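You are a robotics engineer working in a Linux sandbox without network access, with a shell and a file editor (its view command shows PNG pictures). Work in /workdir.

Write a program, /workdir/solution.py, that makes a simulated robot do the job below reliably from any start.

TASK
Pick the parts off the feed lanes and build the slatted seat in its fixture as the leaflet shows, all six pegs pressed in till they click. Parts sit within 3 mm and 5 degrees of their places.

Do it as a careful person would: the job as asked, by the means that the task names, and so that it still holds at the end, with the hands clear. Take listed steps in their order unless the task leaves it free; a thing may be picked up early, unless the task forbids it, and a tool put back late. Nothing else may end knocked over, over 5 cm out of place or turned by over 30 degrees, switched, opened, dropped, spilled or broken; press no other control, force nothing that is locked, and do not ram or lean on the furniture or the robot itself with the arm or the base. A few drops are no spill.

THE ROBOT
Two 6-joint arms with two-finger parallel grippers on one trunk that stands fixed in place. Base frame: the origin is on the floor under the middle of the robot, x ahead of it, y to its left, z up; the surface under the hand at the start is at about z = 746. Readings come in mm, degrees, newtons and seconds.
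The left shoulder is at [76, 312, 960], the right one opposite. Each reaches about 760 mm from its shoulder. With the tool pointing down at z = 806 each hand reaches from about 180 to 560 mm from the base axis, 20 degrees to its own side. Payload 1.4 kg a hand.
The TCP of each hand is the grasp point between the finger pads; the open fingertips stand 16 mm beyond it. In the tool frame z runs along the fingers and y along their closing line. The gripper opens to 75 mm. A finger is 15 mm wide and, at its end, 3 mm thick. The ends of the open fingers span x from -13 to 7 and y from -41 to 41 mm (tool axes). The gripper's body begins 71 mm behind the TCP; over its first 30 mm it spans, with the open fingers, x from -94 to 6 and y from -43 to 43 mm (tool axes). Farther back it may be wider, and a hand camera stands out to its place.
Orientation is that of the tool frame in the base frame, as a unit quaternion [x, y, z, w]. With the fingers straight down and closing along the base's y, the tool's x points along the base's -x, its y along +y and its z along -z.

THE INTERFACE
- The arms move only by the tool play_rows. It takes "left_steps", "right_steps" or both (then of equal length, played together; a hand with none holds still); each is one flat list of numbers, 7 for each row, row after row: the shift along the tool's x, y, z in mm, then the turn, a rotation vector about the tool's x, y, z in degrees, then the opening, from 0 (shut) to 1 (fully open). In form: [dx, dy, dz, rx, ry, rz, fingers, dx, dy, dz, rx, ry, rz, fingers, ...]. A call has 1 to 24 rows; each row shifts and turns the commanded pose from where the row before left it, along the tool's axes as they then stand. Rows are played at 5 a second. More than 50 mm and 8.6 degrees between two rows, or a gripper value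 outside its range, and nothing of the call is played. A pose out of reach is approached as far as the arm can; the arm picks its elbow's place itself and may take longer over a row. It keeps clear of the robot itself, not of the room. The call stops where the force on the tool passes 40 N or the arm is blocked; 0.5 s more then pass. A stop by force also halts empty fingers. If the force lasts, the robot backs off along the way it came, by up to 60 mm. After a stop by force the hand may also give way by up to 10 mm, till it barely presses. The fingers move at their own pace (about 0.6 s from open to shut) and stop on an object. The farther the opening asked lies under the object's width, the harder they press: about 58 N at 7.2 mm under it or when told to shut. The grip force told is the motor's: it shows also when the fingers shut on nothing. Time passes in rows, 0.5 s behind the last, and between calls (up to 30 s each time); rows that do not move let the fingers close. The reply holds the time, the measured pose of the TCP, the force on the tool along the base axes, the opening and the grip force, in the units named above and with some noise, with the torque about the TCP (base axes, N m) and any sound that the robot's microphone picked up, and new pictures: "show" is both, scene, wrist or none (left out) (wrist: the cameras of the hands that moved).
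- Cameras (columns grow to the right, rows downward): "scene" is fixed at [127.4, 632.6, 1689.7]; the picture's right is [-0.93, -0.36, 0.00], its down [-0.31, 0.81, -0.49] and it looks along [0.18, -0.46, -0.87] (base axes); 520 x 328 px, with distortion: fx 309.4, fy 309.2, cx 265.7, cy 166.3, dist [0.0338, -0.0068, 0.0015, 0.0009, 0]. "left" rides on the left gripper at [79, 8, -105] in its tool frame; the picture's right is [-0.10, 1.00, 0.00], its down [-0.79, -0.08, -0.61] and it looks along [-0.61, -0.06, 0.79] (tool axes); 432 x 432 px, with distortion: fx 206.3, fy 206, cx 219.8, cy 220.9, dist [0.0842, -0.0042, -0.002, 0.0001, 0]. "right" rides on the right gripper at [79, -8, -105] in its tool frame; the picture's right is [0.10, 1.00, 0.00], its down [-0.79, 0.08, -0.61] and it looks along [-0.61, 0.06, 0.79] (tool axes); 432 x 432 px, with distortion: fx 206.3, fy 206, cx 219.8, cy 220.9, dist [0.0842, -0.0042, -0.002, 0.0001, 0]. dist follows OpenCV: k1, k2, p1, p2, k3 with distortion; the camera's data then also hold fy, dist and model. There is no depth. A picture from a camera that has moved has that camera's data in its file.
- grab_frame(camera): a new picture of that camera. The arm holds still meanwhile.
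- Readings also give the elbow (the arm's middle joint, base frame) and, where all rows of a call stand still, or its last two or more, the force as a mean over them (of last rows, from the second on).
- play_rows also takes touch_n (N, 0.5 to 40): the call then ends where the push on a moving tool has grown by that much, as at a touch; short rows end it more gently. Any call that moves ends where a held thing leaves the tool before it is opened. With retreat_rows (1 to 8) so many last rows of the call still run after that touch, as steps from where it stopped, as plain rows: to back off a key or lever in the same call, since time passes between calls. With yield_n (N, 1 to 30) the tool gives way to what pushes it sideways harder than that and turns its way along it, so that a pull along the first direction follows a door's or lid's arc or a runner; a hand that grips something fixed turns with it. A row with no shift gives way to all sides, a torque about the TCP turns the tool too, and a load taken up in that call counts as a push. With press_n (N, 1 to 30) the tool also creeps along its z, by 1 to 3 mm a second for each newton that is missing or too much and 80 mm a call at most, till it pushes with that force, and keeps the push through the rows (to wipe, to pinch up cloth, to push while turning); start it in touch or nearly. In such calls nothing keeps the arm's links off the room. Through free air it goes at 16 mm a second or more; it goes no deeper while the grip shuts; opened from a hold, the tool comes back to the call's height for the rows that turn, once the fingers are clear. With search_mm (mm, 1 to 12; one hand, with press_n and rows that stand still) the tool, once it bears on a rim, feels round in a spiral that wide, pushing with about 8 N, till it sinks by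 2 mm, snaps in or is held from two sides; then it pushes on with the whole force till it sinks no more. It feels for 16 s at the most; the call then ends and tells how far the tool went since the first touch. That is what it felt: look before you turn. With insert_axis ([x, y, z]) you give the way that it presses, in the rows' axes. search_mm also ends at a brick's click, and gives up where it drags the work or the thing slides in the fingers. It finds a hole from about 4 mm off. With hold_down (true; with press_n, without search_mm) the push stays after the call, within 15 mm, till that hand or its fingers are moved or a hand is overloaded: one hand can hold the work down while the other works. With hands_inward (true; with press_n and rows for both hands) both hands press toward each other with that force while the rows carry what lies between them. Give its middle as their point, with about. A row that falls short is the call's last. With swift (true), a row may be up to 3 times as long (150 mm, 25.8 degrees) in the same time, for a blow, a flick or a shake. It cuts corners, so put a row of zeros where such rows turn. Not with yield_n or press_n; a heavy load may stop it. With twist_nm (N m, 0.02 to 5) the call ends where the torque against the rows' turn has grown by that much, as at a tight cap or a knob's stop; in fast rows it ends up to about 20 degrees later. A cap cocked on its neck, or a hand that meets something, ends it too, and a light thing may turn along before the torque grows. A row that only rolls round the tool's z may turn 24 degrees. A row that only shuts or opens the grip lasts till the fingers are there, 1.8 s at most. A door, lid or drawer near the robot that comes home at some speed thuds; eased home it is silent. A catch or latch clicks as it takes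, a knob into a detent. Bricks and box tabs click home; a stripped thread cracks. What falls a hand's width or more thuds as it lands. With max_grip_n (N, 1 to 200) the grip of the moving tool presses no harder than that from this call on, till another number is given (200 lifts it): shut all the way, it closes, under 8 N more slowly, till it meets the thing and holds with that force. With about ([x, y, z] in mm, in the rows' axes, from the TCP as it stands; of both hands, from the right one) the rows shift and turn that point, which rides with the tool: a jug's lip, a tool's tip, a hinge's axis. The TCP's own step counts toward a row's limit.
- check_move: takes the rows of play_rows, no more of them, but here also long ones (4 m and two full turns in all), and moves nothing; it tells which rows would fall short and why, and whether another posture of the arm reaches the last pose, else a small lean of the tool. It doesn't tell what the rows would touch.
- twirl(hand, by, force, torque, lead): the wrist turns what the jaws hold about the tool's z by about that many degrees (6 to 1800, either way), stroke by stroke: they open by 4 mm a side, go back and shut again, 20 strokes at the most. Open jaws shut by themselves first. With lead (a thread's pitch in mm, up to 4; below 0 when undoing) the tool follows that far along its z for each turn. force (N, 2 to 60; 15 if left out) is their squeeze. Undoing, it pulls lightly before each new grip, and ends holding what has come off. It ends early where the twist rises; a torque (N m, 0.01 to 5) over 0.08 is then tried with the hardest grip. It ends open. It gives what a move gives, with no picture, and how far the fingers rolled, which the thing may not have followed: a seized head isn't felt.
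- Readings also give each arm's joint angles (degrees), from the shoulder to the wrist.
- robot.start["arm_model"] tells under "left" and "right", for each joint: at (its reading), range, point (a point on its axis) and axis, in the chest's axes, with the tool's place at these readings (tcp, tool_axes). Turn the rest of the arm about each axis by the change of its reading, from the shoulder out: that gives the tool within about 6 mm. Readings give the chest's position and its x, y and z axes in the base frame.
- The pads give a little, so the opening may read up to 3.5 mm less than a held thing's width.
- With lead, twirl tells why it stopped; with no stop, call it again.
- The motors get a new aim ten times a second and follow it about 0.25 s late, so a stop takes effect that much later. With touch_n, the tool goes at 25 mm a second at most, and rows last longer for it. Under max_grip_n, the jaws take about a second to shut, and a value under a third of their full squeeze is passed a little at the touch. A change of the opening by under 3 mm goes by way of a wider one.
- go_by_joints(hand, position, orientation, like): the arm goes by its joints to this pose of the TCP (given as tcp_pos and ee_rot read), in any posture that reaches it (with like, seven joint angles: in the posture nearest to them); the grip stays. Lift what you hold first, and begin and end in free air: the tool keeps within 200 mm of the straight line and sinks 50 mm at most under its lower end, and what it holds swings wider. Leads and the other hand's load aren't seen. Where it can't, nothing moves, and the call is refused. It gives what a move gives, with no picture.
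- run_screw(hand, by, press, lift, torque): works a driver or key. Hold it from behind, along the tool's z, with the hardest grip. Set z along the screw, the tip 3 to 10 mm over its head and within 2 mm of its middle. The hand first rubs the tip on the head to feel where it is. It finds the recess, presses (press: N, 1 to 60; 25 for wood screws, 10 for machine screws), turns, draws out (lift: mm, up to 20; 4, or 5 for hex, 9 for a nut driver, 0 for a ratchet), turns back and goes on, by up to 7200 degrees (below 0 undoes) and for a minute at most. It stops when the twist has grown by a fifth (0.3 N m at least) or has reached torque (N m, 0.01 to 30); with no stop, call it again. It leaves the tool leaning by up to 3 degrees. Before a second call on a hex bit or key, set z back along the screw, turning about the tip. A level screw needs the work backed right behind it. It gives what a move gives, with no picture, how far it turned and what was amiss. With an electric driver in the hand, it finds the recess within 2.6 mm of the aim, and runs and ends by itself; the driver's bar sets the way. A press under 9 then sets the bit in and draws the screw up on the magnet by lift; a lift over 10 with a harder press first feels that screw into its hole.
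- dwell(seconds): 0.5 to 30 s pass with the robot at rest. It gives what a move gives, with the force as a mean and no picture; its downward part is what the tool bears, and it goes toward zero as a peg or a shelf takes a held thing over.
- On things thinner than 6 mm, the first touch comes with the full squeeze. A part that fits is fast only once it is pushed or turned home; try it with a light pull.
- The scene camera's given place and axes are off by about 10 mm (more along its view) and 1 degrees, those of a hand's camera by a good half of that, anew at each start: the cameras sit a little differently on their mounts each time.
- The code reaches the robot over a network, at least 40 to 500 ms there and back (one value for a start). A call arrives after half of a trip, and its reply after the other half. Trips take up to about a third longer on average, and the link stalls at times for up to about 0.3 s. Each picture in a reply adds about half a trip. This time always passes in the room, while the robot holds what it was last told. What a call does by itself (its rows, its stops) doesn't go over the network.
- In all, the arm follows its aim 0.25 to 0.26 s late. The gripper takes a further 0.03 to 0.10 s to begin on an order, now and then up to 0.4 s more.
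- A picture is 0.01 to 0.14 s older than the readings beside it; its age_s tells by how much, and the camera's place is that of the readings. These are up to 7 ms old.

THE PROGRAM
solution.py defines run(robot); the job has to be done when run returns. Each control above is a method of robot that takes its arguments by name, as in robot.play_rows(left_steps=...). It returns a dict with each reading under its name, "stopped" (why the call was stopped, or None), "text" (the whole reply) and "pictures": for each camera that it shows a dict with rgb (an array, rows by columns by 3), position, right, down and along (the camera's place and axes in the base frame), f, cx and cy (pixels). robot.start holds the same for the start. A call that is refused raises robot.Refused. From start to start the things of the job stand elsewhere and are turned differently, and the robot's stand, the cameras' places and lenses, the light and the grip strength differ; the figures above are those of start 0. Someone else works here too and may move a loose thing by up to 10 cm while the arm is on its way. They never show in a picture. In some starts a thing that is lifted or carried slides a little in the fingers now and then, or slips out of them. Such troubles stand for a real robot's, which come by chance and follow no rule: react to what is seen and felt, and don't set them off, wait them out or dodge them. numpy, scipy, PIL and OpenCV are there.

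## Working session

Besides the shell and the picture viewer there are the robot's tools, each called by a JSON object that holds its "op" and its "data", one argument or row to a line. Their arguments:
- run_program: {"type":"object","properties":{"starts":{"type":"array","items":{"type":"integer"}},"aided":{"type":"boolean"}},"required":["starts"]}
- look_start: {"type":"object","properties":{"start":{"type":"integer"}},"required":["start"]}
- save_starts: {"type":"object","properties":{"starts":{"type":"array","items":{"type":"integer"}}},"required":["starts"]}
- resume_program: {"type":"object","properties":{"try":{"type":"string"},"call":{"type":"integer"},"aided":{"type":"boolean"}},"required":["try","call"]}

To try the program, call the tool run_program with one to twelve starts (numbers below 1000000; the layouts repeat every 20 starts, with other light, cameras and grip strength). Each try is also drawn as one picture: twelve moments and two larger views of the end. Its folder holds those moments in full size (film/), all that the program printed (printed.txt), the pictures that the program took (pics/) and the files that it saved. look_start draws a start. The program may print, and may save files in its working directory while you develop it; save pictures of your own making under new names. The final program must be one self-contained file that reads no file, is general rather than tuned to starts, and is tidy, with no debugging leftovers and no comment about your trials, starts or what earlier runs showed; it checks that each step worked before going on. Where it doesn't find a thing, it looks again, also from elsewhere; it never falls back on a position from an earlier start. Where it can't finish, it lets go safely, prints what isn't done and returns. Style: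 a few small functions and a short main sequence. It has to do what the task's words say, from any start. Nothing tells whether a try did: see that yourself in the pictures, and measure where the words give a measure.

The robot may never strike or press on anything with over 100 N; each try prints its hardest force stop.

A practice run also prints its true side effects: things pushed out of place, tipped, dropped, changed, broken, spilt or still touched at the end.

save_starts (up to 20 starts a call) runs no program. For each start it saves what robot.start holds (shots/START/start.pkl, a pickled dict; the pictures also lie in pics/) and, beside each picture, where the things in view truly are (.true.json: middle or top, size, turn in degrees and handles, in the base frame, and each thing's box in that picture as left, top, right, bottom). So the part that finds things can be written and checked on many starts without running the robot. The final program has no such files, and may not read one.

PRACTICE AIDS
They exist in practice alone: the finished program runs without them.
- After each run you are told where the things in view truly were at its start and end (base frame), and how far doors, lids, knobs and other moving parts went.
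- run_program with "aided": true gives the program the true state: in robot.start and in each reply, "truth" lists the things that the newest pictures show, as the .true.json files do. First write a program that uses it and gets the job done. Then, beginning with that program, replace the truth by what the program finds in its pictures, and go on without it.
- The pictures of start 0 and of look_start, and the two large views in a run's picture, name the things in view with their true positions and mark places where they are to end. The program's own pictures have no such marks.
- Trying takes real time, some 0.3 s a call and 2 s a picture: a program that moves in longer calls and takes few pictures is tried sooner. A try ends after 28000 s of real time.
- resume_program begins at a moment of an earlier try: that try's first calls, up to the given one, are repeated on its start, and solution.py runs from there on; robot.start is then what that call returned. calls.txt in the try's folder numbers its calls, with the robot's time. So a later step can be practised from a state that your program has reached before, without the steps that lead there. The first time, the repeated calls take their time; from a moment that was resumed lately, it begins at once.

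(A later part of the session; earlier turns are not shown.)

```bash
cd /workdir; cat src/g_pegs.py src/y_main.py
```

```text
# ---------------------------------------------------------------- pegs

def tip_grip(lean):
    """A grip with the very fingertips, which then clear the rail when the peg is home."""
    tool = DOWN @ pose(ry=-lean)
    lowest = apply(tool, [FINGER_TIP[0], FINGER_BACK[0]])[:, 2].min()
    return pose(-apply(tool, [np.clip(lean / 6, -4, 4), 0, 16])[0], 0, -0.5 - lowest) @ tool


def peg_grip(lean, roll=0, aside=0, depth=9, along=0):
    return pose(z=-along) @ DOWN @ pose(ry=-lean) @ pose(rx=roll) @ pose(-aside, 0, -depth)


HEAD_GRIPS = grid((-45, -30, -10, 0, 10, 20, 30, 35, 40, 45, 50, 55, 60), (0, -15, 15, -30, 30), (0, -3, 3), (9, 12), [0])
GRIPS = np.vstack([HEAD_GRIPS, grid((-110, -90, -70, -55, -40, 70, 90, 110), (0, -15, 15), [0], (10, 13), (18, 28))])
GRIP_POSES, ON_SHAFT = np.array([peg_grip(*grip) for grip in GRIPS]), GRIPS[:, 4] > 0
GRIP_COSTS = (np.where(ON_SHAFT, 10, (GRIPS[:, 0] / 30) ** 2 + np.maximum(-GRIPS[:, 0], 0) / 6)
              + abs(GRIPS[:, 1:4] - [0, 0, 9]) @ [1 / 6, 1 / 4, 1 / 3])
TIP_LEANS = np.arange(-20, 51, 5)
TIP_GRIPS = np.array([tip_grip(lean) for lean in TIP_LEANS])
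TURNS = np.array([pose(rz=turn) for turn in range(0, 360, 10)])
PEG_OPENING = 32
ON_TABLE, IN_HOLE = spread(3, 3, 0.4, 0.4, 0.4, 0.01), spread(0.3, 0.3, 2, 0.5, 0.5, 0.01)
SINKS = poses(grid([0], [0], range(-20, 13, 2), *[[0]] * 3))
PEG_POINTS = grid([0], [0], (-40, -30, -20, -10, 0))


def pick_costs(cell, arm, peg):
    """What it costs to take the peg, for each turn about it and each grip."""
    tools = peg.pose @ TURNS[:, None] @ GRIP_POSES
    eyes = (raised(tools, 55) @ arm.mount)[..., :3, 3]
    unseen = hidden(np.vstack([STAND.boxes, FIXTURE.boxes]), peg.pose[:3, 3], eyes.reshape(-1, 3)).reshape(eyes.shape[:2])
    return awkwardness(arm, tools, PEG_OPENING, cell.things(peg)) + 2 * unseen + GRIP_COSTS + cell.doubt(len(TURNS), 1)


def next_peg(cell):
    """Share out the loose pegs to the free holes. Returns the easiest of those jobs: cost, arm, peg, tool pose, hole."""
    pegs, holes = cell.all("peg"), cell.free_slots("peg")
    seated = [hole @ TURNS[:, None] @ GRIP_POSES for hole in holes]
    to_seat = [[(strain(arm, tools, PEG_OPENING).min(0) + 100 * ON_SHAFT) for tools in seated] for arm in cell.arms]
    costs = np.array([[pick_costs(cell, arm, peg) + np.array(seat)[:, None] for arm, seat in zip(cell.arms, to_seat)]
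                      for peg in pegs]).swapaxes(1, 2)
    least = costs.min((2, 3, 4))
    peg, hole = min(zip(*linear_sum_assignment(least)), key=lambda job: least[job])
    arm, turn, grip = cheapest(costs[peg, hole])
    print("plan", least[linear_sum_assignment(least)], cell.arms[arm].name, twist(pegs[peg].pose), holes[hole][:2, 3], turn * 10, GRIPS[grip]) #D
    return least[peg, hole], cell.arms[arm], pegs[peg], TURNS[turn] @ GRIP_POSES[grip], holes[hole]


def above(tool, height):
    """The tool's pose on its way up, with no shift along the fingers' closing line."""
    return pose(*height * unit([0, 0, 1] - tool[:3, 1] * tool[2, 1])) @ tool


def look_at_peg(cell, arm, peg):
    """Look at a peg from near by, and make sure that it is still there. One in a hole may have sunk."""
    before, cov = peg.pose, peg.cov
    view = cell.look(arm, (5, 4, 3, 2, 1.5, 1))
    if peg in cell.placed and peg.support < 0.7:
        refind(view, peg, before @ SINKS, cov, cell.things(peg))
        view = cell.look(arm)
    print("peg at", twist(peg.pose), merit(peg)) #D
    if peg.samples > 25 and peg.support < 0.4 or head_missing(view, peg, cell.things(peg)):
        cell.forget(peg)
        raise Failed("a peg is no longer where it was seen")


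def close_on_peg(cell, arm, peg, grip, cov):
    """Come down on the peg, looking twice on the way, and shut the fingers on it."""
    make_way(cell, arm)
    arm.fingers = PEG_OPENING / 75
    if norm(twist(inv(arm.tool()) @ raised(peg.pose @ grip, 45))) > 30:
        travel(arm, peg.pose @ grip)
    for height in (55, 24):
        arm.settle(arm.within_reach(raised(peg.pose @ grip, height)), 2.5)
        peg.cov = cov if height > 50 else peg.cov + cov / 4
        look_at_peg(cell, arm, peg)
    arm.settle(above(peg.pose @ grip, 18), 1.5)
    arm.move(above(peg.pose @ grip, 8), speed=5)
    arm.settle(peg.pose @ grip, 0.8, most=5)
    arm.grip(0)
    print("opening", arm.opening) #D
    if not 5 < arm.opening < 23:
        cell.forget(peg)
        raise Failed("the fingers missed a peg")


def pick_peg(cell, arm, peg, grip):
    """Take a loose peg. If the pads meet it aslant, it swings about halfway into line with them."""
    head = peg.pose[:3, 3]
    stands = peg.pose[2, 2] > 0.98 and abs(head[2] - TABLE - 40) < 4 and room(head, cell.things(peg)) > 11.5
    if stands:
        peg.pose = pose(*head[:2], TABLE + 40)
    close_on_peg(cell, arm, peg, grip, ON_TABLE if stands else PEG_SPREAD)
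    held = inv(arm.tool()) @ peg.pose
    held[1, 3] = 0
    swing = np.degrees(np.cross(held[:3, 2], unit(held[:3, 2] * [1, 0.5, 1])))
    lift(cell, arm, peg, about(held[:3, 3], pose(0, 0, 0, *swing)) @ held, (0.7, 0.5, 0.7, 3, 1, 1))
    print("in hand", twist(arm.held() @ grip), merit(arm.load), stands) #D


def true_hole(cell, slot):
    """The slot of a peg, moved to where the hole in the uppermost part is seen to be."""
    holes = [apply(part.pose, [x, 0, 0]) for part in cell.placed if part.kind != "peg" for x in part.shape.holes]
    top = max((hole for hole in holes if norm(hole[:2] - slot[:2, 3]) < 10), key=lambda hole: hole[2])
    return pose(*top[:2], slot[2, 3])


def start_peg(cell, arm, slot):
    """Feel the held peg into its hole as far as it goes with ease, and let go of it.

    What the camera shows least well is how far off the tip is, so further tries are made nearer and farther.
    """
    costs = awkwardness(arm, arm.holding(raised(slot, 10) @ TURNS), 26, cell.things())
    turn = TURNS[(costs + cell.doubt(len(TURNS))).argmin()]
    at = lambda height: arm.holding(raised(true_hole(cell, slot), height) @ turn)
    believed = lambda: twist(inv(true_hole(cell, slot) @ turn) @ arm.carried()) #D
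    travel(arm, at(70))
    arm.settle(arm.within_reach(at(70)), 2)
    check_load(cell, arm)
    for farther in (0, -2, 2, -4.5):
        arm.settle(arm.within_reach(at(48)), 2)
        shift = pose(*farther * unit((check_load(cell, arm) - arm.tool() @ arm.mount)[:3, 3] * [1, 1, 0]))
        arm.settle(shift @ at(40), 0.7)
        print("hover", costs.min(), believed(), twist(arm.held())) #D
        _save(cell, "over hole") #D
        arm.heard = ""
        arm.play([], wait=2, free=False, press_n=15, search_mm=6, insert_axis=(-arm.tool()[2, :3]).tolist())
        print("pushed", believed(), arm.force) #D
        miss = (check_load(cell, arm) - true_hole(cell, slot))[:3, 3]
        print("felt", believed(), arm.force, miss) #D
        if miss[2] < 29 and norm(miss[:2]) < 8 or "snap" in arm.heard:
            release(arm, cell.placed, 45).clicked = "snap" in arm.heard
            return
        print("! peg not in", believed()) #D
        arm.move(raised(arm.tool(), 48 - miss[2]), speed=6)
    raise Failed("a peg does not go into its hole")


def press_peg(cell, peg):
    """Take the peg's head with the fingertips, and press till it clicks."""
    slot = true_hole(cell, min(SLOTS["peg"], key=lambda slot: norm(slot - peg.pose)))
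    for newtons in (22, 30, 30):
        peg.pose = pose(*slot[:2, 3], peg.pose[2, 3])
        tools = peg.pose @ TURNS[:, None] @ TIP_GRIPS
        costs = [awkwardness(arm, tools, PEG_OPENING, cell.things(peg)) + (TIP_LEANS / 30) ** 2 + cell.doubt(len(TURNS), 1)
                 + norm((tools - arm.tool()) * [1, 1, 1, 0.01], axis=(2, 3)) for arm in cell.arms]
        arm, turn, lean = cheapest(np.array(costs))
        print("press", np.min(costs), arm, turn * 10, TIP_LEANS[lean]) #D
        arm = cell.arms[arm]
        close_on_peg(cell, arm, peg, TURNS[turn] @ TIP_GRIPS[lean], IN_HOLE)
        held, arm.heard = inv(arm.tool()) @ peg.pose, ""
        if arm.play([raised(arm.reading, -depth) for depth in range(5, 111, 5)], touch_n=newtons):
            arm.relax()
        peg.pose, clicked = arm.tool() @ held, "snap" in arm.heard
        print("pressed", twist(inv(slot) @ peg.pose), arm.force, clicked) #D
        back_off(arm, 45)
        peg.pose, peg.cov = pose(*slot[:2, 3], max(peg.pose[2, 3], slot[2, 3])), IN_HOLE
        cell.look(arm)
        print("peg seen", twist(inv(slot) @ peg.pose), merit(peg)) #D
        if clicked or newtons > 25 and (peg.pose - slot)[2, 3] < 0.7:
            peg.clicked = True
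            return
        print("! no click") #D
    raise Failed("a peg does not click")


def resting_places(cell):
    """Free places for a peg, each with a cost: upright on the table, or lying in the fixture, but not on brown wood."""
    spots = [pose(x, y, TABLE + 40) for x, y in grid((178, 230, 260), range(-300, 401, 35))]
    spots += [pose(x, y, z, rz=turn) @ pose(ry=-84) for x, z in ((-58, 9), (0, 9), (58, 9), (0, 27))
              for y in (-30, 30) for turn in (90, 180, 270)]
    spots = np.array([spot for spot in spots if room(apply(raised(spot, 15), PEG_POINTS), cell.things()).min() > 11
                      and -1 < room(apply(spot, PEG_POINTS), cell.things())[0] < 6 and apart(spot, cell.all("peg"), 60)])
    later = spots[:, None] @ np.concatenate([TURNS[::3] @ peg_grip(lean, depth=12) for lean in (10, 35, 60)])
    costs = np.min([awkwardness(arm, later, PEG_OPENING, cell.things()) for arm in cell.arms], axis=(0, 2))
    return spots, costs


def put_down_peg(cell, arm, upright=False):
    """Put the held peg where its head can be taken with ease. To stand, its pose in the hand must be well known."""
    spots, costs = resting_places(cell)
    costs += (10 if upright else -10) * (spots[:, 2, 2] < 0.9)
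    goals = spots[:, None] @ TURNS
    costs = costs[:, None] + awkwardness(arm, arm.holding(goals), PEG_OPENING, cell.things())
    goal = goals[cheapest(costs + norm((goals - arm.tool())[..., :2, 3], axis=-1) / 200 + cell.doubt(len(spots), 1))]
    print("put down", costs.min(), twist(goal)) #D
    travel(arm, arm.holding(goal))
    arm.settle(arm.within_reach(arm.holding(raised(goal, 30))), 2)
    check_load(cell, arm)
    arm.settle(arm.holding(raised(goal, 8)), 1.5)
    arm.move(arm.holding(raised(goal, -4)), speed=2)
    release(arm, [], 45)


def move_peg(cell, peg):
    """Take a peg that is in the way, or lies so that it cannot be brought into a hole, to a better place."""
    costs = np.array([pick_costs(cell, arm, peg) for arm in cell.arms])
    arm, turn, grip = cheapest(costs)
    print("move peg", costs.min(), arm, turn * 10, GRIPS[grip]) #D
    if costs.min() > 2 * TOO_AWKWARD:
        cell.forget(peg)
        raise Failed("a peg lies where the hands cannot take it")
    pick_peg(cell, cell.arms[arm], peg, TURNS[turn] @ GRIP_POSES[grip])
    put_down_peg(cell, cell.arms[arm], merit(cell.arms[arm].load) > 0.56)
    take_stock(cell, cell.busy.tool())


def fit_peg(cell):
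    cost, arm, peg, grip, slot = next_peg(cell)
    if cost > TOO_AWKWARD and peg.pose[2, 2] < 0.9:
        return move_peg(cell, peg)
    if cost > 2 * TOO_AWKWARD:
        raise Failed("a peg stands where the hands cannot take it")
    pick_peg(cell, arm, peg, grip)
    _trouble(cell, arm, slot) #D
    start_peg(cell, arm, slot)


# ---------------------------------------------------------------- the job

def in_the_way(cell):
    """The loose pegs that lie where the seat is to be."""
    return [peg for peg in cell.all("peg") if (abs(apply(peg.pose, PEG_POINTS)[:, :2]) < 149).all(1).any()]


def next_step(cell):
    """Do the next thing that the leaflet asks for."""
    if cell.unclicked():
        return press_peg(cell, cell.unclicked()[0])
    kind = next(kind for kind in SLOTS if cell.free_slots(kind))
    _save(cell, kind) #D
    if not cell.all(kind):
        raise Failed(f"no {kind} was found")
    if kind == "peg":
        return fit_peg(cell)
    if in_the_way(cell):
        return move_peg(cell, in_the_way(cell)[0])
    return fit_part(cell, kind)


def let_go(cell, arm):
    """Put down what the arm holds, and take the open hand clear."""
    if arm.load:
        (put_down_peg if arm.load.kind == "peg" else put_down_part)(cell, arm)
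    elif not arm.fingers:
        arm.grip(max(arm.opening + 10, PEG_OPENING))
    park(arm)


def left_to_do(cell):
    places = [f"place a {kind}" for kind in SLOTS for _ in cell.free_slots(kind)]
    return places + ["click a peg home"] * (len(cell.free_slots("peg")) + len(cell.unclicked()))


def assemble(cell):
    """Build the seat step by step. At first and after a setback, free the hands and look for whatever is missing."""
    under_way = False
    while left_to_do(cell) and cell.setbacks < 9:
        before = len(left_to_do(cell))
        try:
            if not under_way:
                scene = cell.busy.tool()
                for arm in cell.arms:
                    let_go(cell, arm)
                take_stock(cell, scene)
            next_step(cell)
            under_way = True
        except (Failed, cell.robot.Refused) as failure:
            print(f"Setback: {failure}.")
            _save(cell, "setback") #D
            under_way = False
        cell.setbacks = 0 if len(left_to_do(cell)) < before else cell.setbacks + 1


def withdraw(cell, arm):
    """Take the hand clear at the end, with its fingers open."""
    try:
        let_go(cell, arm)
    except (Failed, cell.robot.Refused):
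        arm.load = None
        arm.grip(75)
        arm.move(arm.within_reach(raised(arm.tool(), 80)))


def run(robot):
    cell = Cell(robot)
    try:
        for arm in cell.arms:
            make_way(cell, arm)
            calibrate(cell, arm)
        assemble(cell)
    except (Failed, robot.Refused) as failure:
        print(f"Stopped: {failure}.")
    for arm in cell.arms:
        withdraw(cell, arm)
    undone = ", ".join(left_to_do(cell))
    print(f"Not done: {undone}." if undone else "Done: the seat is built and all pegs are home.")
```

```bash
cd /workdir; ls runs | grep ^033; f=runs/033_start301/trace.txt; grep -n "plan\|hover\|down\|bear\|relaxed\|heights\|retry\|in hand" $f | tail -95 | cut -c1-170
```

```text
033_start204
033_start301
033_start307
033_start308
033_start309
033_start311
033_start312
033_start313
033_start314
033_start315
033_start317
033_start319
74:  bear 1 -6.0 [ 0.47 -1.39 -0.05  1.53  0.5  -0.18] [0.4 0.9 0.1]
75:relaxed [-0.05 -0.26  1.64  1.69  0.65 -0.18] [ 1.1  0.2 -1.3]
78:heights -0.1 0.9 2.2 true [116.   0.  11.] yaw -90.0 tilt 4
84:plan [18.02 11.38] left [ -0.58 478.81  40.67  45.52  -0.11  -0.24] [  0.   0. -90.] [ 0.  0. 38.  0. 10.] 5.5
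95:in hand [ 2.1   0.72 -1.35  6.23  0.71 -0.06]
103:hover [ 0.44  0.09 14.44  0.23  0.09 -0.32]
104:down [ 0.21  0.03  3.24  0.22  0.1  -0.08] [-0.5  1.8  0.7]
105:  bear 1 -6.0 [ 0.88 -0.72  1.77  1.34 -0.07  0.09] [0.1 0.4 7.3]
106:  bear 1 -14.0 [ 0.52 -1.34 -0.47  2.84 -0.81  0.04] [ 2.7 -2.8  6.7]
107:relaxed [ 0.21 -0.6   0.72  3.08 -0.74  0.2 ] [ 2.1 -1.   1.3]
110:heights -0.5 0.3 2.0 true [ 0.  0. 10.] yaw -90.0 tilt 2
116:plan [18.02] right [   0.09 -259.25   40.01   45.61   -0.21    0.17] [-116.    0.   90.] [ 0.  0.  0.  0. 10.] 10.9
127:in hand [ 1.05  0.2   0.1   1.4   0.37 -0.2 ]
135:hover [ 0.7  -1.21 13.03 -0.06 -0.06  0.25]
136:down [ 3.14 -0.26  7.59 -0.25 -0.69  0.13] [0.5 2.4 2.7]
137:  bear 1 6.0 [ 3.42  0.18  7.46 -0.85 -1.37  0.25] [0.8 1.7 5.5]
138:  bear 1 14.0 [ 3.17  0.54  7.33 -1.86 -2.58  0.41] [1.2 2.3 4.7]
139:  bear 1 22.0 [ 2.52  0.54  7.52 -2.81 -3.74  0.4 ] [2.3 4.  4.9]
140:  bear 1 -6.0 [ 1.26 -2.84  6.87  0.65 -1.16 -0.2 ] [-2.8 -2.5  5. ]
141:  bear 0 -6.0 [ 2.05 -1.29  7.2  -0.2  -2.06 -0.06] [0.5 2.  4.7]
142:  bear 0 -14.0 [ 1.45 -2.21  6.94 -0.97 -3.37  0.18] [1.1 3.5 6.1]
143:  bear 0 -22.0 [-0.94 -1.77  4.3  -2.06 -4.19  0.32] [1.9 4.3 3.3]
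144:  bear 0 6.0 [ 1.57 -0.8   4.35 -0.45  0.97 -0.27] [-0.7 -5.1  5.2]
145:  bear 0 14.0 [ 2.4  -0.48  4.41 -0.66  2.19 -0.16] [-1.  -5.   4.9]
146:  bear 0 22.0 [ 2.68 -0.52  4.62 -0.79  3.61 -0.47] [-0.7 -5.9  5.9]
147:  bear 1 6.0 [ 1.13 -1.2   3.69 -2.45 -0.51 -0.  ] [1.5 2.5 6. ]
148:  bear 1 14.0 [ 2.17  0.57  3.83 -2.72 -0.88  0.19] [3.5 1.1 2.8]
149:  bear 1 22.0 [ 2.    1.12  3.41 -3.52 -2.51  0.35] [3.8 2.7 4.1]
150:  bear 1 -6.0 [-0.08 -3.09  4.18  0.36 -0.18 -0.07] [-3.6 -2.   5.9]
151:  bear 1 -14.0 [-0.09 -3.8   4.58  1.78  0.47  0.03] [-7.3 -5.2  6.7]
152:  bear 0 6.0 [ 2.01 -0.17  4.44  0.13  1.04  0.12] [ 0.1 -2.9  4.9]
153:  bear 0 14.0 [ 2.44 -0.22  4.23  0.09  2.87 -0.13] [-1.1 -3.1  4.5]
154:  bear 0 22.0 [ 2.68 -0.03  4.58  0.04  4.06 -0.19] [-1.7 -6.6  5.2]
155:  bear 0 -6.0 [ 0.35 -2.15  3.63 -1.32 -1.51  0.27] [-1.2  3.9  6.2]
156:  bear 0 -14.0 [ 0.04 -1.75  2.87 -1.94 -2.84  0.34] [-1.8  0.7  5.5]
157:  bear 0 -22.0 [-0.54 -1.66  2.69 -2.3  -4.25  0.49] [-0.2  3.9  6.4]
158:  bear 1 6.0 [ 1.78  0.42  2.94 -1.56 -0.62  0.23] [-0.2 -3.9  5.3]
159:  bear 1 14.0 [ 2.37  1.04  2.94 -3.05 -0.85  0.43] [2.9 1.3 3.2]
160:  bear 1 22.0 [ 2.27  1.5   1.99 -4.32 -1.82  0.5 ] [3.4 2.9 5.1]
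161:  bear 1 -6.0 [-0.25 -3.36  3.65  0.45 -0.26  0.17] [-4.9 -3.6  8.4]
162:  bear 1 -14.0 [  0.03 -10.17   4.51   1.     0.34   0.13] [-4.  -3.   7.7]
163:  bear 0 -6.0 [ 1.46 -6.88  3.69 -2.44 -1.61  0.45] [0.7 2.7 5.7]
164:  bear 0 -14.0 [ 0.48 -6.37  3.32 -2.97 -2.55  0.42] [0.8 0.8 6. ]
165:  bear 0 -22.0 [ 0.73 -3.65  2.8  -3.93 -3.86  0.34] [2.8 4.6 4.3]
166:  bear 0 6.0 [ 1.87 -2.75  3.3  -1.51  1.08 -0.83] [-1.  -4.9  5.7]
167:  bear 0 14.0 [ 2.64 -2.62  3.71 -1.4   2.12 -0.72] [-0.3 -4.   5.7]
168:  bear 0 22.0 [ 2.94 -2.37  3.59 -1.94  3.33 -0.93] [ 1.4 -5.1  4.4]
169:relaxed [ 0.79 -4.95  4.89 -2.16  3.71 -1.26] [-0.4  0.7 -0.4]
172:heights 3.6 4.8 12.7 true [-112.    0.   15.] yaw 89.0 tilt 9
173:retry pale slat [-116.    0.]
181:hover [-0.03 -1.19 13.14 -0.2  -0.22  0.17]
182:down [ 0.88 -1.32  5.35 -0.38 -0.53  0.11] [-0.2  2.1  0.7]
183:  bear 1 6.0 [ 1.95  0.15  2.95 -1.63 -0.69  0.25] [0.3 0.4 5.4]
184:  bear 1 14.0 [ 0.87  0.55  1.86 -2.89 -1.82  0.28] [-0.4 -1.8  4.6]
185:  bear 1 22.0 [ 2.05  1.98  1.48 -3.9  -1.92  0.48] [ 3.3 -0.7  5. ]
186:  bear 1 -6.0 [-0.03 -2.8   3.08 -0.12 -0.31  0.01] [-3.4 -1.1  6.7]
187:  bear 0 6.0 [ 2.37 -0.1   3.4  -0.52  0.75 -0.03] [ 1.3 -1.3  5.1]
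188:  bear 0 14.0 [ 2.55 -0.43  3.42 -0.23  2.41 -0.13] [-1.3 -4.3  5.9]
189:  bear 0 -6.0 [ 0.73 -2.33  2.43 -1.71 -1.27 -0.04] [-1.5  3.2  5.8]
190:  bear 0 -14.0 [ 0.43 -1.54  2.06 -2.33 -2.74  0.14] [0.7 5.1 4.9]
191:  bear 0 -22.0 [-0.66 -1.09  1.71 -2.78 -4.06  0.47] [-0.2  3.9  6.9]
192:  bear 1 6.0 [ 1.85  0.72  2.14 -1.71 -0.76  0.26] [-0.6 -2.8  4. ]
193:  bear 1 14.0 [ 2.08  1.29  1.98 -3.13 -1.24  0.49] [2.6 2.8 6.4]
194:  bear 1 22.0 [ 1.64  2.12  1.37 -4.24 -2.53  0.53] [3.  3.  4.4]
195:  bear 1 -6.0 [-0.16 -2.74  2.53 -0.19 -0.06  0.16] [-3.4 -2.8  6.4]
196:  bear 1 -14.0 [ 0.61 -9.87  3.74  0.51  0.34 -0.37] [-2.6  0.7  5.9]
197:  bear 0 -6.0 [ 1.63 -5.7   2.99 -2.52 -1.38  0.07] [1.4 3.8 5.9]
198:  bear 0 -14.0 [ 1.11 -5.31  2.35 -3.46 -2.68  0.26] [1.9 3.1 5.3]
199:  bear 0 -22.0 [ 0.41 -3.32  2.14 -4.14 -3.42  0.57] [2.3 5.4 2.6]
200:  bear 0 6.0 [ 2.23 -2.22  2.42 -1.75  1.18 -0.66] [-1.7 -4.1  5.1]
201:  bear 0 14.0 [ 2.82 -1.95  2.58 -1.89  1.99 -0.54] [-0.2 -4.5  5.3]
202:  bear 0 22.0 [ 3.52 -0.63  2.45 -2.45  3.2  -0.83] [ 1.4 -5.4  3.1]
203:  bear 1 6.0 [ 1.6  -1.12  1.66 -2.7  -0.74 -0.12] [1.  1.8 5.1]
204:  bear 1 14.0 [ 2.64  1.    1.4  -2.8  -1.12  0.07] [ 2.6 -0.8  4.9]
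205:  bear 1 22.0 [ 2.79  1.96  1.28 -3.51 -2.81  0.43] [3.9 3.2 3.7]
206:  bear 1 -6.0 [ 0.57 -4.85  2.36 -0.1  -0.31  0.01] [-5.4 -4.2  6.6]
207:  bear 0 -6.0 [ 1.19 -3.41  1.93 -1.79 -1.65  0.14] [-1.   2.6  6.3]
208:  bear 0 -14.0 [ 0.22 -2.9   1.36 -2.41 -3.12  0.49] [-0.3  3.2  6.1]
209:  bear 0 -22.0 [-0.5  -2.6   1.02 -3.02 -4.44  0.5 ] [0.7 4.9 5.3]
210:  bear 0 6.0 [ 2.3  -0.69  1.67 -0.52  1.05 -0.46] [-1.2 -4.5  6.5]
211:  bear 0 14.0 [ 3.   -0.63  2.06 -0.56  2.57 -0.38] [-1.3 -4.2  6.7]
212:  bear 0 22.0 [ 3.29 -0.55  2.16 -0.61  4.08 -0.62] [-1.2 -5.7  5.4]
213:relaxed [ 1.36 -1.76  3.64 -0.76  4.39 -0.79] [0.  1.2 0.2]
216:heights 2.2 5.5 8.2 true [-114.    0.   15.] yaw 89.0 tilt 8
217:retry pale slat [-116.    0.]
225:hover [ 0.06 -1.08 12.58  0.02  0.02  0.04]
226:down [ 0.85 -0.31  5.59 -0.17 -0.44 -0.02] [-1.7 -2.   2.2]
227:  bear 1 6.0 [ 1.82  1.08  4.68 -1.14 -0.54  0.38] [1.  2.8 3.9]
228:  bear 1 14.0 [ 1.22  1.58  4.55 -2.01 -2.09  0.32] [1.5 3.4 5.6]
229:  bear 1 22.0 [ 0.58  2.35  4.42 -3.1  -3.07  0.5 ] [2.6 4.5 4.3]
230:  bear 1 -6.0 [ 0.07 -1.57  4.62  0.35 -0.15  0.18] [-3.7 -2.2  3.7]
231:  bear 1 -14.0 [-0.05 -2.55  4.83  1.91  0.01  0.07] [-5.3 -1.9  4. ]
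232:  bear 0 6.0 [ 2.51  1.16 -0.2   1.01  0.47  0.28] [ 0.7 -1.2  3.3]
233:relaxed [0.91 0.14 0.53 1.18 0.61 0.11] [ 0.8  3.4 -1. ]
236:heights -0.2 0.5 2.3 true [-116.    0.   10.] yaw 90.0 tilt 3
```

```bash
cd /workdir; for s in 307 308 312 313 314 315; do echo == $s; grep "plan" runs/033_start$s/trace.txt | cut -c1-200; done; grep -B12 -A6 "did not get" runs/033_start308/trace.txt | cut -c1-200; grep -n "put down\|move peg" -A3 runs/033_start313/trace.txt | cut -c1-200
```

```text
== 307
plan [13.29  4.14 15.52] left [  0.1  208.69  40.29  45.    -0.04  -0.02] [  0.   0. -90.] [ 0.  0. 38.  0.  0.] 0.7
plan [13.29 15.52] right [   0.26 -258.74   40.16   45.35   -0.19   -0.08] [-116.    0.   90.] [ 0.  0. 38.  0. 10.] 7.4
plan [15.52] left [ -0.06 478.92  40.54  44.49  -0.23  -0.17] [116.   0.  90.] [  0.   0. -38.   0.  10.] 3.7
== 308
plan [13.    7.82 13.43] right [ -0.1  208.66  40.93  45.89   0.09  -0.  ] [-116.    0.   90.] [  0.   0.  38.   0. -10.] 1.5
plan [11.26 10.39] left [ -0.37 478.99  41.32  45.53   0.15  -0.09] [116.   0. -90.] [ 0.  0. 38.  0. 10.] 4.4
plan [11.26] right [   0.19 -259.01   40.6    45.68   -0.03    0.02] [ 0.  0. 90.] [ 0.  0. 38.  0. 10.] 5.4
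== 312
plan [14.09  4.07 15.62] left [ -0.18 208.35  41.12  45.64   0.01   0.02] [  0.   0. -90.] [ 0.  0. 38.  0.  0.] 0.7
plan [14.09 15.65] right [   0.17 -258.7    39.57   45.57   -0.4     0.02] [-116.    0.   90.] [ 0.  0. 38.  0. 10.] 8.2
plan [15.65] left [ -0.24 478.7   41.15  44.45  -0.02  -0.11] [116.   0.  90.] [  0.   0. -38.   0.  10.] 3.7
== 313
plan [10.97  5.1  13.  ] left [ -0.2  208.48  41.32  45.76   0.15  -0.04] [116.   0. -90.] [ 0.  0. 38.  0. -5.] 1.0
plan [10.02 11.58] right [   0.09 -258.96   41.02   45.41    0.11   -0.11] [-116.    0.   90.] [ 0.  0. 38.  0. 10.] 4.1
plan [11.52] left [ -0.58 478.79  41.42  45.77   0.07  -0.  ] [  0.   0. -90.] [ 0.  0. 38.  0. 10.] 5.6
== 314
plan [17.27  4.12 14.47] left [  0.   208.73  40.45  45.69  -0.12   0.01] [  0.   0. -90.] [ 0.  0. 38.  0.  0.] 0.7
plan [17.27 14.48] left [ -0.29 479.4   40.31  44.91  -0.18  -0.26] [116.   0.  90.] [  0.   0. -38.   0.  10.] 3.7
plan [17.27] right [   0.07 -259.     39.84   45.56   -0.34    0.04] [-116.    0.   90.] [ 0.  0. 38.  0. 10.] 11.4
== 315
plan [10.1   4.06 16.03] left [ -0.04 208.49  40.77  45.07  -0.04   0.02] [  0.   0. -90.] [ 0.  0. 38.  0.  0.] 0.7
plan [10.54 16.67  4.13] left [ -7.6  208.46  40.09  45.09  -0.28   0.01] [  0.   0. -90.] [ 0.  0. 38.  0.  0.] 0.7
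plan [ 9.59 16.08] right [   0.25 -258.8    40.8    44.74    0.06    0.  ] [-116.    0.   90.] [ 0.  0. 38.  0. 10.] 3.7
plan [16.08] left [ -0.47 478.61  41.76  45.5   -0.15   0.06] [116.   0.  90.] [  0.   0. -38.   0.  10.] 3.7
peg 0.65 [135.44  50.84   8.75 -98.98  -5.04 146.74]
stock [0, 0, 0, 0, 0]
== checkpoint 52 pale slat rt=243
move peg 15.116251740391473 1 200 [-10. -30.   3.  12.   0.]
    settled 2 [ 0.06  2.5  -1.06 -0.32  0.16  0.39]
  look23 left t=162.7 rt=295 cpu=48 c=56 innov [ 0.5  0.3  0.9 -0.2 -0.2 -0. ] fi0.75/137 st0.95/104 pa0.74/77 le0.99/104 pe0.96/108 pe0.86/104 pe0.86/63 pe0.81/81 pe0.88/56 pe0.83/97
peg at [ 135.43   51.64    9.46 -106.86   -6.87  141.94] 0.68941935076919
    settled 1 [ 1.04 -1.96 -0.31  0.06 -0.52 -0.14]
  look24 left t=165.1 rt=299 cpu=49 c=58 innov [ 0.5 -0.3  0.7  0.1 -0.1  0.3] fi0.34/65 st0.42/64 pa0.73/87 le0.99/104 pe0.96/108 pe0.86/104 pe0.86/63 pe0.81/81 pe0.88/56 pe0.82/99
peg at [ 135.37   51.08    8.55 -107.15   -6.57  141.55] 0.6796056996373858
    settled 3 [0.06 0.   0.12 0.2  0.11 0.15]
    settled 9 [ 2.87  3.43  2.53 -0.47 -0.93 -1.4 ]
Setback: the left hand did not get to its place.
== checkpoint 72 setback rt=311
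== checkpoint 74 pale slat rt=315
move peg 15.441853578645148 1 180 [-70.   0.   0.  10.  28.]
    settled 1 [-0.29  1.09 -0.42  0.02 -0.15 -0.13]
  look25 left t=200.2 rt=333 cpu=54 c=77 innov [ 1.9  0.5  0.4  0.1  0.1 -0. ] fi0.97/166 st0.99/106 pa0.89/9 le0.99/104 pe0.96/108 pe0.86/104 pe0.86/63 pe0.81/81 pe0.88/56 pe0.85/106
peg at [ 135.11   51.08    8.4  -107.76   -6.41  140.98] 0.7180576724708636
58:move peg 12.978956898631 1 150 [-10.  30.   3.  12.   0.]
59-    settled 2 [-1.67  0.49 -1.87 -0.2   0.14 -0.17]
60-  look37 left t=192.9 rt=316 cpu=56 c=86 innov [ 2.4 -1.1 -1.   0.1 -0.   0.7] fi0.98/154 st0.97/50 cr1.00/35 pa0.17/36 si0.84/99 br1.00/40 le1.00/86 pe0.97/107 pe0.92/74 pe0.78/81 pe0.91/109 pe0.7
61-peg at [ 148.54 -117.86   10.47  -76.72   25.6   132.32] 0.3467689620758483
--
71:put down 0.21945383592154352 [ 178. -125.   30.    0.    0.  -80.]
72-    settled 3 [ 0.64  0.68  0.08  0.03 -0.06  0.16]
73-  refind peg [ 0.03  0.08 -0.21  4.23  0.63  1.6 ] 0.63 0.7 
74-  look40 left t=215.2 rt=343 cpu=59 c=105 innov [ 1.4  1.7  1.4 -0.2 -0.3  0.3] fi0.94/92 st0.96/27 si0.75/22 le1.00/86 pe0.97/107 pe0.89/107 pe0.92/12 pe0.91/109 pe0.91/94 pe*0.80/74
```

```bash
cd /workdir; sed -n 95,221p src/a_geom.py; grep -n "look[0-9]* right" runs/033_start301/trace.txt | sed -n '1,40p' | cut -c1-90
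```

```text
def box(x0, x1, y0, y1, z0, z1):
    return np.sort([[x0, y0, z0], [x1, y1, z1]], axis=0).astype(float)


def inside(boxes, points):
    return ((points[:, None] > boxes[:, 0]) & (points[:, None] < boxes[:, 1])).all(2).any(1)


def free_sight(boxes, eye, points):
    """How far the eye sees toward each point before it meets one of the boxes."""
    ray = unit(points - eye)
    ray[abs(ray) < 1e-9] = 1e-9
    a, b = (boxes[:, 0] - eye) / ray[:, None], (boxes[:, 1] - eye) / ray[:, None]
    enter, leave = np.minimum(a, b).max(2), np.maximum(a, b).min(2)
    return np.where((enter < leave) & (leave > 0), enter, np.inf).min(1)


def hidden(boxes, eye, points):
    """Which points lie behind one of the boxes."""
    return free_sight(boxes, eye, points) < norm(points - eye, axis=1) - 0.8


def box_edges(boxes, fillet, pitch=5):
    """Samples on the outer edges of a body made of boxes: point, direction, the two faces' normals, fillet."""
    axes, out = np.eye(3), []
    for (low, high), a, i, j in itertools.product(boxes, range(3), (0, 1), (0, 1)):
        u, v = (a + 1) % 3, (a + 2) % 3
        one, two = axes[u] * (2 * i - 1), axes[v] * (2 * j - 1)
        count = max(1, round((high[a] - low[a]) / pitch))
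        for k in range(count):
            point = low + (high - low) * (axes[a] * (k + 0.5) / count + axes[u] * i + axes[v] * j)
            if not inside(boxes, point + 0.1 * np.array([one - two, two - one, one + two])).any():
                out.append((point, axes[a], one, two, fillet))
    return out


def rim_edges(x, point, one, two, count):
    """Samples on the circle that a point between two faces with these normals makes round the upright at that x."""
    turns = (apply(pose(rz=360 * k / count), [point, (0, 1, 0), one, two]) for k in range(count))
    return [(at + [x, 0, 0], *directions, 0) for at, *directions in turns]


def outline_edge(point, along, radius=0):
    """A sample that is in sight from all sides: on a plain line, or on the flank of a cylinder round it."""
    return point, along, np.zeros(3), np.zeros(3), radius


class Shape:
    def __init__(self, boxes, edges, bright=False):
        self.boxes, self.bright = np.array(boxes).reshape(-1, 2, 3), bright
        self.points, self.along, self.one, self.two, self.fillet = (np.array(column, float) for column in zip(*edges))
        self.corners = grid(*zip(self.points.min(0), self.points.max(0)))


def bar(size, notch_at, notch_width, notch_depth, holes):
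    """A part along x with two notches in its top, or with a negative depth in its underside."""
    length, width, height = np.array(size) / 2
    cuts = [-length, *np.sort([s * notch_at + t * notch_width / 2 for s in (-1, 1) for t in (-1, 1)]), length]
    thin = (-height, height - notch_depth) if notch_depth > 0 else (-height - notch_depth, height)
    boxes = np.array([box(a, b, -width, width, *(thin if k % 2 else (-height, height)))
                      for k, (a, b) in enumerate(zip(cuts, cuts[1:]))])
    rims = [rim_edges(x, (5.35, 0, z), (0, 0, face), (0, 0, face), 14) for x in holes
            for z, face in zip(thin if abs(x) == notch_at else (-height, height), (-1, 1))]
    shape = Shape(boxes, box_edges(boxes, 0.7) + sum(rims, []))
    shape.size, shape.holes = np.array(size, float), holes
    return shape


def fixture_shape():
    boxes = []
    for s in (-1, 1):
        boxes += [box(x - 7.7, x + 7.7, s * 112, s * 134, 0, 8.4) for x in (-87, -29, 29, 87)]
        boxes += [box(s * 137.4, s * 151.1, y - 20, y + 20, 0, 23.7) for y in (-90, 90)]
        boxes += [box(-136.5, 136.5, s * 140.3, s * 153, 0, 8.6)]
    return Shape(boxes, box_edges(np.array(boxes), 1.8, 4), bright=True)


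def stand_shape():
    """The peg rack behind the fixture and the end walls of the feed lanes."""
    boxes = np.array([box(204, 237.2, -135.5, 135.5, -11, 27.6),
                      box(146.5, 171.2, -440, -168, -11, 70.3), box(146.5, 171.2, 168, 530, -11, 70.3)])
    return Shape(boxes, [edge for edge in box_edges(boxes, 1, 8) if edge[0][0] > 200 or edge[0][2] > 69])


def leaflet_shape():
    """The leaflet's front page, with x up the page and z out of it, and the room behind it."""
    page = box_edges(box(0, 297, -210, 210, -0.3, 0)[None], 0, 8)
    return Shape([box(0, 297, -210, 210, -150, -0.3)], page, bright=True)


def peg_shape():
    """A peg along z, with the middle of its head at the origin. Its tip and the top of its head are chamfered."""
    profile = np.array([(r, 0, z) for r, z in ((0, -40), (3.1, -40), (4.8, -38.3), (4.8, -5), (9, -5), (9, 3.5), (7.5, 5), (0, 5))])
    faces = np.cross([0, 1, 0], unit(np.diff(profile, axis=0)))
    boxes, edges = [], sum((rim_edges(0, profile[k], *faces[k - 1:k + 1], 12 if k < 3 else 28) for k in (1, 2, 4, 5, 6)), [])
    for low, high, r in ((-38.3, -5, 4.8), (-5, 3.5, 9)):
        boxes += [box(-r * np.cos(a), r * np.cos(a), -r * np.sin(a), r * np.sin(a), low, high) for a in (0.3, 0.79, 1.27)]
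        edges += [outline_edge([0, 0, z], [0, 0, way], r) for z in np.arange(low + 1.2, high - 0.8, 1.5) for way in (-1, 1)]
    return Shape(boxes, edges)


FINGER_OUTSIDE = np.array([[7, 21.3, -45.1], [7, 14.7, -29.3], [7, 7.1, -11], [7, 4.3, 4.8], [7, 2.9, 12.6]])
FINGER_BACK = np.array([[-6.3, 0, 14.9], [-17.2, 0, 2.5], [-25.2, 0, -9.7], [-36.2, 0, -26.4]])
FINGER_TIP = np.array([[6.5, 0.2, 16.2], [6.5, 1.6, 16.2]])
FINGER_ROOT = np.array([[7, 23, -62], [7, 0, -62], [-62, 0, -62]])


def finger_line(line, opening, side):
    return (line + [0, opening / 2, 0]) * [1, side, 1]


def finger_shape(opening):
    """The outline of both fingers as the hand's camera sees it, in the tool frame."""
    edges = []
    for side, line in itertools.product((-1, 1), (FINGER_OUTSIDE, FINGER_BACK, FINGER_TIP)):
        line = finger_line(line, opening, side)
        edges += [outline_edge(a + t * (b - a), unit(b - a))
                  for a, b in zip(line, line[1:]) for t in (0.1, 0.3, 0.5, 0.7, 0.9)]
    return Shape([], edges)


FIXTURE, STAND, LEAFLET, PEG = fixture_shape(), stand_shape(), leaflet_shape(), peg_shape()
SHAPES = {"pale slat": bar((280, 42, 18), 90, 28, 5, (-90, 90)),
          "brown slat": bar((280, 42, 18), 90, 28, 5, ()),
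          "side rail": bar((274, 27, 28), 116, 33, 10, (-116, 0, 116)),
          "cross rail": bar((262, 32, 19), 90, 28, -9, (-90, 90))}
TABLE = -10.0
2:  look1 right t=22.9 rt=20 cpu=3 c=11 innov [-2.8  4.  -0.  -0.1 -0.2 -0.1] fi0.92/599 s
3:  look2 right t=22.9 rt=20 cpu=3 c=11 innov [-3.2 -1.2 -0.5  0.2  0.3  0.1] fi0.82/363 s
4:  look3 right t=22.9 rt=20 cpu=3 c=11 innov [ 1.5 -0.3 -0.4  0.   0.4  0.1] fi0.80/771 s
5:  look4 right t=22.9 rt=20 cpu=3 c=11 innov [ 0.1  0.9  0.3 -0.  -0.3 -0. ] fi0.94/399 s
11:  look9 right t=51.6 rt=51 cpu=6 c=25 innov [-0.1 -1.  -0.8 -0.5  0.5  0.5] fi0.72/545 
12:  look10 right t=53.8 rt=54 cpu=6 c=27 innov [ 0.1  0.2 -0.4  0.1  0.1  0.1] fi0.75/652
13:  look11 right t=56.5 rt=57 cpu=6 c=29 innov [-0.7  0.1  0.1  0.  -0.1 -0.2] fi0.85/534
18:  look12 right t=64.4 rt=78 cpu=10 c=31 innov [ 0.4 -1.3 -2.5 -0.1  0.3  0.1] fi0.96/99
19:  look13 right t=67.5 rt=82 cpu=11 c=33 innov [ 1.5  1.5  0.7 -0.3  0.2  0.1] fi0.75/49
20:  look14 right t=73.0 rt=87 cpu=11 c=35 innov [-1.6 -2.6 -1.5  0.  -0.2 -0.2] fi0.94/22
118:  look37 right t=238.4 rt=396 cpu=43 c=136 innov [ 3.1 -1.   0.5 -0.8  0.4 -0.6] fi0.3
120:  look38 right t=240.1 rt=400 cpu=44 c=138 innov [-1.5  1.1 -0.7  0.1  0.2  0.5] fi0.7
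126:  look39 right t=250.3 rt=410 cpu=44 c=148 innov [-0.1 -0.2  0.4 -0.   0.1  0.1] fi0.6
130:  look40 right t=257.8 rt=422 cpu=45 c=152 innov [-0.8 -0.5  0.5  0.6  0.1 -0.3] fi0.9
133:  look41 right t=260.1 rt=426 cpu=45 c=155 innov [-0.4 -0.6  0.   0.2 -0.   0. ] fi0.9
171:  look42 right t=316.7 rt=524 cpu=47 c=193 innov [-0.5 -0.8 -0.2  0.3  0.1 -0. ] fi0.8
176:  look43 right t=321.6 rt=533 cpu=47 c=198 innov [ 0.8  0.3  0.6  0.   0.1 -0.1] fi1.0
179:  look44 right t=324.0 rt=537 cpu=48 c=201 innov [-0.6 -0.1  0.2  0.1 -0.  -0.1] fi0.9
215:  look45 right t=377.1 rt=630 cpu=49 c=237 innov [-0.6 -1.  -0.6  0.3 -0.1  0. ] fi0.9
220:  look46 right t=382.2 rt=638 cpu=49 c=242 innov [ 0.3  0.4  1.  -0.   0.1 -0.1] fi0.9
223:  look47 right t=384.4 rt=642 cpu=50 c=245 innov [-0.  -0.1 -0.1  0.1 -0.  -0. ] fi0.9
235:  look48 right t=400.5 rt=672 cpu=50 c=258 innov [-0.6 -0.3  0.4  0.1 -0.1  0. ] fi0.9
237:  look49 right t=405.4 rt=678 cpu=51 c=262 innov [-0.2 -0.5  0.4  0.2 -0.2  0. ] fi0.9
```

```bash
cd /workdir; sed -n 56,82p runs/033_start313/trace.txt | cut -c1-220; sed -n 168,173p runs/033_start301/trace.txt | cut -c1-200;  sed -n 213,217p runs/033_start301/trace.txt | cut -c1-200
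```

```text
stock [0, 0, 0, 0, 0]
== checkpoint 82 pale slat rt=291
move peg 12.978956898631 1 150 [-10.  30.   3.  12.   0.]
    settled 2 [-1.67  0.49 -1.87 -0.2   0.14 -0.17]
  look37 left t=192.9 rt=316 cpu=56 c=86 innov [ 2.4 -1.1 -1.   0.1 -0.   0.7] fi0.98/154 st0.97/50 cr1.00/35 pa0.17/36 si0.84/99 br1.00/40 le1.00/86 pe0.97/107 pe0.92/74 pe0.78/81 pe0.91/109 pe0.78/78 pe0.50/44
peg at [ 148.54 -117.86   10.47  -76.72   25.6   132.32] 0.3467689620758483
    settled 1 [-0.47 -0.51  1.06  0.14 -0.2  -0.25]
  look38 left t=194.2 rt=318 cpu=57 c=88 innov [ 0.4 -0.3 -0.1 -0.2 -0.2  0.1] fi0.92/159 st0.95/47 pa1.00/26 si0.75/82 br0.85/33 le1.00/86 pe0.97/107 pe0.93/65 pe0.80/103 pe0.91/109 pe0.78/78
peg at [ 148.54 -117.86   10.47  -76.72   25.6   132.32] 0.0
    settled 3 [-0.44  0.08 -1.06  0.05  0.06  0.07]
    settled 2 [-0.65  0.07 -0.75  0.11  0.14  0.05]
opening 17.8
  refind peg [ -1.09   0.8    0.03 -13.62  11.97   1.98] 0.32 0.71 JUMP
  look39 left t=203.2 rt=328 cpu=58 c=98 innov [-0.6 -0.5  0.5  0.2 -0.1  0.1] fi0.99/161 st1.00/39 cr1.00/46 pa1.00/71 si0.90/114 br0.76/100 le1.00/86 pe0.97/107 pe0.93/65 pe0.73/52 pe0.91/109 pe0.78/78 pe*0.89/75
in hand [ 0.1  -1.   -1.51 -3.42 -4.72 -0.84] 0.7025868666768712 False
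put down 0.21945383592154352 [ 178. -125.   30.    0.    0.  -80.]
    settled 3 [ 0.64  0.68  0.08  0.03 -0.06  0.16]
  refind peg [ 0.03  0.08 -0.21  4.23  0.63  1.6 ] 0.63 0.7 
  look40 left t=215.2 rt=343 cpu=59 c=105 innov [ 1.4  1.7  1.4 -0.2 -0.3  0.3] fi0.94/92 st0.96/27 si0.75/22 le1.00/86 pe0.97/107 pe0.89/107 pe0.92/12 pe0.91/109 pe0.91/94 pe*0.80/74
    settled 2 [-1.08 -1.14 -0.09  0.01  0.05  0.01]
  look41 right t=230.1 rt=358 cpu=59 c=115 innov [-0.9  0.4 -0.6 -0.2  0.1  0.3] fi0.84/325 st1.00/107 cr0.96/214 pa0.95/237 si0.97/83 br0.93/191 le1.00/86 pe0.97/107 pe0.89/107 pe0.92/12 pe0.91/109 pe0.91/94
  look42 right t=232.4 rt=361 cpu=60 c=117 innov [ 0.  -0.   0.1  0.   0.   0.1] fi0.75/641 st0.96/113 cr0.97/113 pa0.90/234 si0.91/248 br0.96/106 pa0.72/60 le1.00/86 pe0.97/107 pe0.89/107 pe0.92/12 pe0.91/109 pe0.91/94
  look43 right t=235.2 rt=366 cpu=60 c=119 innov [-0.3 -0.1  0.5  0.  -0.1 -0.1] fi0.87/500 st0.99/149 pa0.90/81 si0.93/133 si0.98/75 pa0.57/146 br0.79/71 le1.00/86 pe0.97/107 pe0.89/107 pe0.92/12 pe0.91/109 pe0.91/94
  look44 right t=238.6 rt=370 cpu=61 c=121 innov [ 1.1 -0.1 -0.2 -0.1  0.1 -0.1] fi0.92/35 st1.00/125 le1.00/86 pe0.97/107 pe0.89/107 pe0.80/110 pe0.91/109 pe0.91/94
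  look45 right t=241.1 rt=374 cpu=61 c=123 innov [-0.2  0.1 -0.2 -0.1 -0.1 -0.1] fi0.20/13 st0.95/95 cr0.98/11 pa0.97/25 si0.87/42 br1.00/9 le1.00/86 pe0.97/107 pe0.89/107 pe0.80/110 pe0.91/109 pe0.91/94
  look46 right t=246.5 rt=378 cpu=61 c=125 innov [ 0.   0.4  0.3  0.3 -0.  -0. ] st0.88/37 cr0.95/66 pa0.91/86 si0.76/64 br1.00/8 le1.00/86 pe0.97/107 pe0.80/110 pe0.91/109 pe0.90/63
  look47 left t=253.4 rt=384 cpu=62 c=128 innov [ 1.1 -0.  -0.7  0.  -0.2 -0.4] fi0.96/273 st0.80/50 si0.95/173 cr0.99/158 pa0.78/213 br0.96/199 pa0.96/232 le1.00/86 pe0.97/107 pe0.80/110 pe0.91/109 pe0.90/63
  bear 0 22.0 [ 2.94 -2.37  3.59 -1.94  3.33 -0.93] [ 1.4 -5.1  4.4]
relaxed [ 0.79 -4.95  4.89 -2.16  3.71 -1.26] [-0.4  0.7 -0.4]
  refind pale slat [ 0.05  0.6  -1.2   1.62 -1.05  0.14] 0.67 0.68 
  look42 right t=316.7 rt=524 cpu=47 c=193 innov [-0.5 -0.8 -0.2  0.3  0.1 -0. ] fi0.85/70 st1.00/15 pa0.82/37 pa0.58/118 cr1.00/7 si0.75/80 br0.89/22 le0.98/103 pe0.94/51 pe0.90/61 pa*0.91/55
heights 3.6 4.8 12.7 true [-112.    0.   15.] yaw 89.0 tilt 9
retry pale slat [-116.    0.]
relaxed [ 1.36 -1.76  3.64 -0.76  4.39 -0.79] [0.  1.2 0.2]
  refind pale slat [ 0.02  0.19  1.67 -0.47 -3.15  0.44] 0.57 0.7 JUMP
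  look45 right t=377.1 rt=630 cpu=49 c=237 innov [-0.6 -1.  -0.6  0.3 -0.1  0. ] fi0.95/75 pa0.93/25 pa0.58/111 si0.76/71 br0.85/31 le0.98/103 pe0.94/51 pe0.90/61 pa*0.92/60
heights 2.2 5.5 8.2 true [-114.    0.   15.] yaw 89.0 tilt 8
retry pale slat [-116.    0.]
```

```bash
cd /workdir; cat vw.py | head -30; python3 vw.py /tmp/a.png 2 3 runs/033_start301/look042.jpg runs/033_start301/look045.jpg runs/033_start301/look048.jpg; ls runs/033_start301 | head -20; ls runs/033_start313/film
```

```text
import sys,cv2,numpy as np
# usage: vw.py out scale cols files...
out,sc,cols=sys.argv[1],float(sys.argv[2]),int(sys.argv[3])
ims=[]
for f in sys.argv[4:]:
    crop=None
    if ':' in f: f,c=f.split(':'); crop=[int(x) for x in c.split(',')]
    im=cv2.imread(f)
    if crop: im=im[crop[1]:crop[3],crop[0]:crop[2]]
    ims.append(cv2.resize(im,None,fx=sc,fy=sc,interpolation=cv2.INTER_CUBIC if sc>1 else cv2.INTER_AREA))
h=max(i.shape[0] for i in ims);w=max(i.shape[1] for i in ims)
rows=(len(ims)+cols-1)//cols
c=np.zeros((rows*h,cols*w,3),np.uint8)
for k,i in enumerate(ims): c[k//cols*h:k//cols*h+i.shape[0],k%cols*w:k%cols*w+i.shape[1]]=i
cv2.imwrite(out,c)
calls.txt
film
film.png
log.pkl
look001.jpg
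look002.jpg
look003.jpg
look004.jpg
look005.jpg
look006.jpg
look007.jpg
look008.jpg
look009.jpg
look010.jpg
look011.jpg
look012.jpg
look013.jpg
look014.jpg
look015.jpg
look016.jpg
00_0s.png
01_29s.png
02_47s.png
03_77s.png
04_100s.png
05_145s.png
06_191s.png
07_241s.png
08_295s.png
09_382s.png
10_451s.png
11_545s.png
```

View /tmp/a.png

```text
read_image /tmp/a.png failed: ret.returncode=1, ret.stderr=b'convert: the picture is 5184x1728 pixels; each side may be at most 4096\n'
```

```bash
cd /workdir; python3 vw.py /tmp/a.png 0.8 3 runs/033_start301/look042.jpg runs/033_start301/look045.jpg runs/033_start301/look048.jpg
```

```text
(no output)
```

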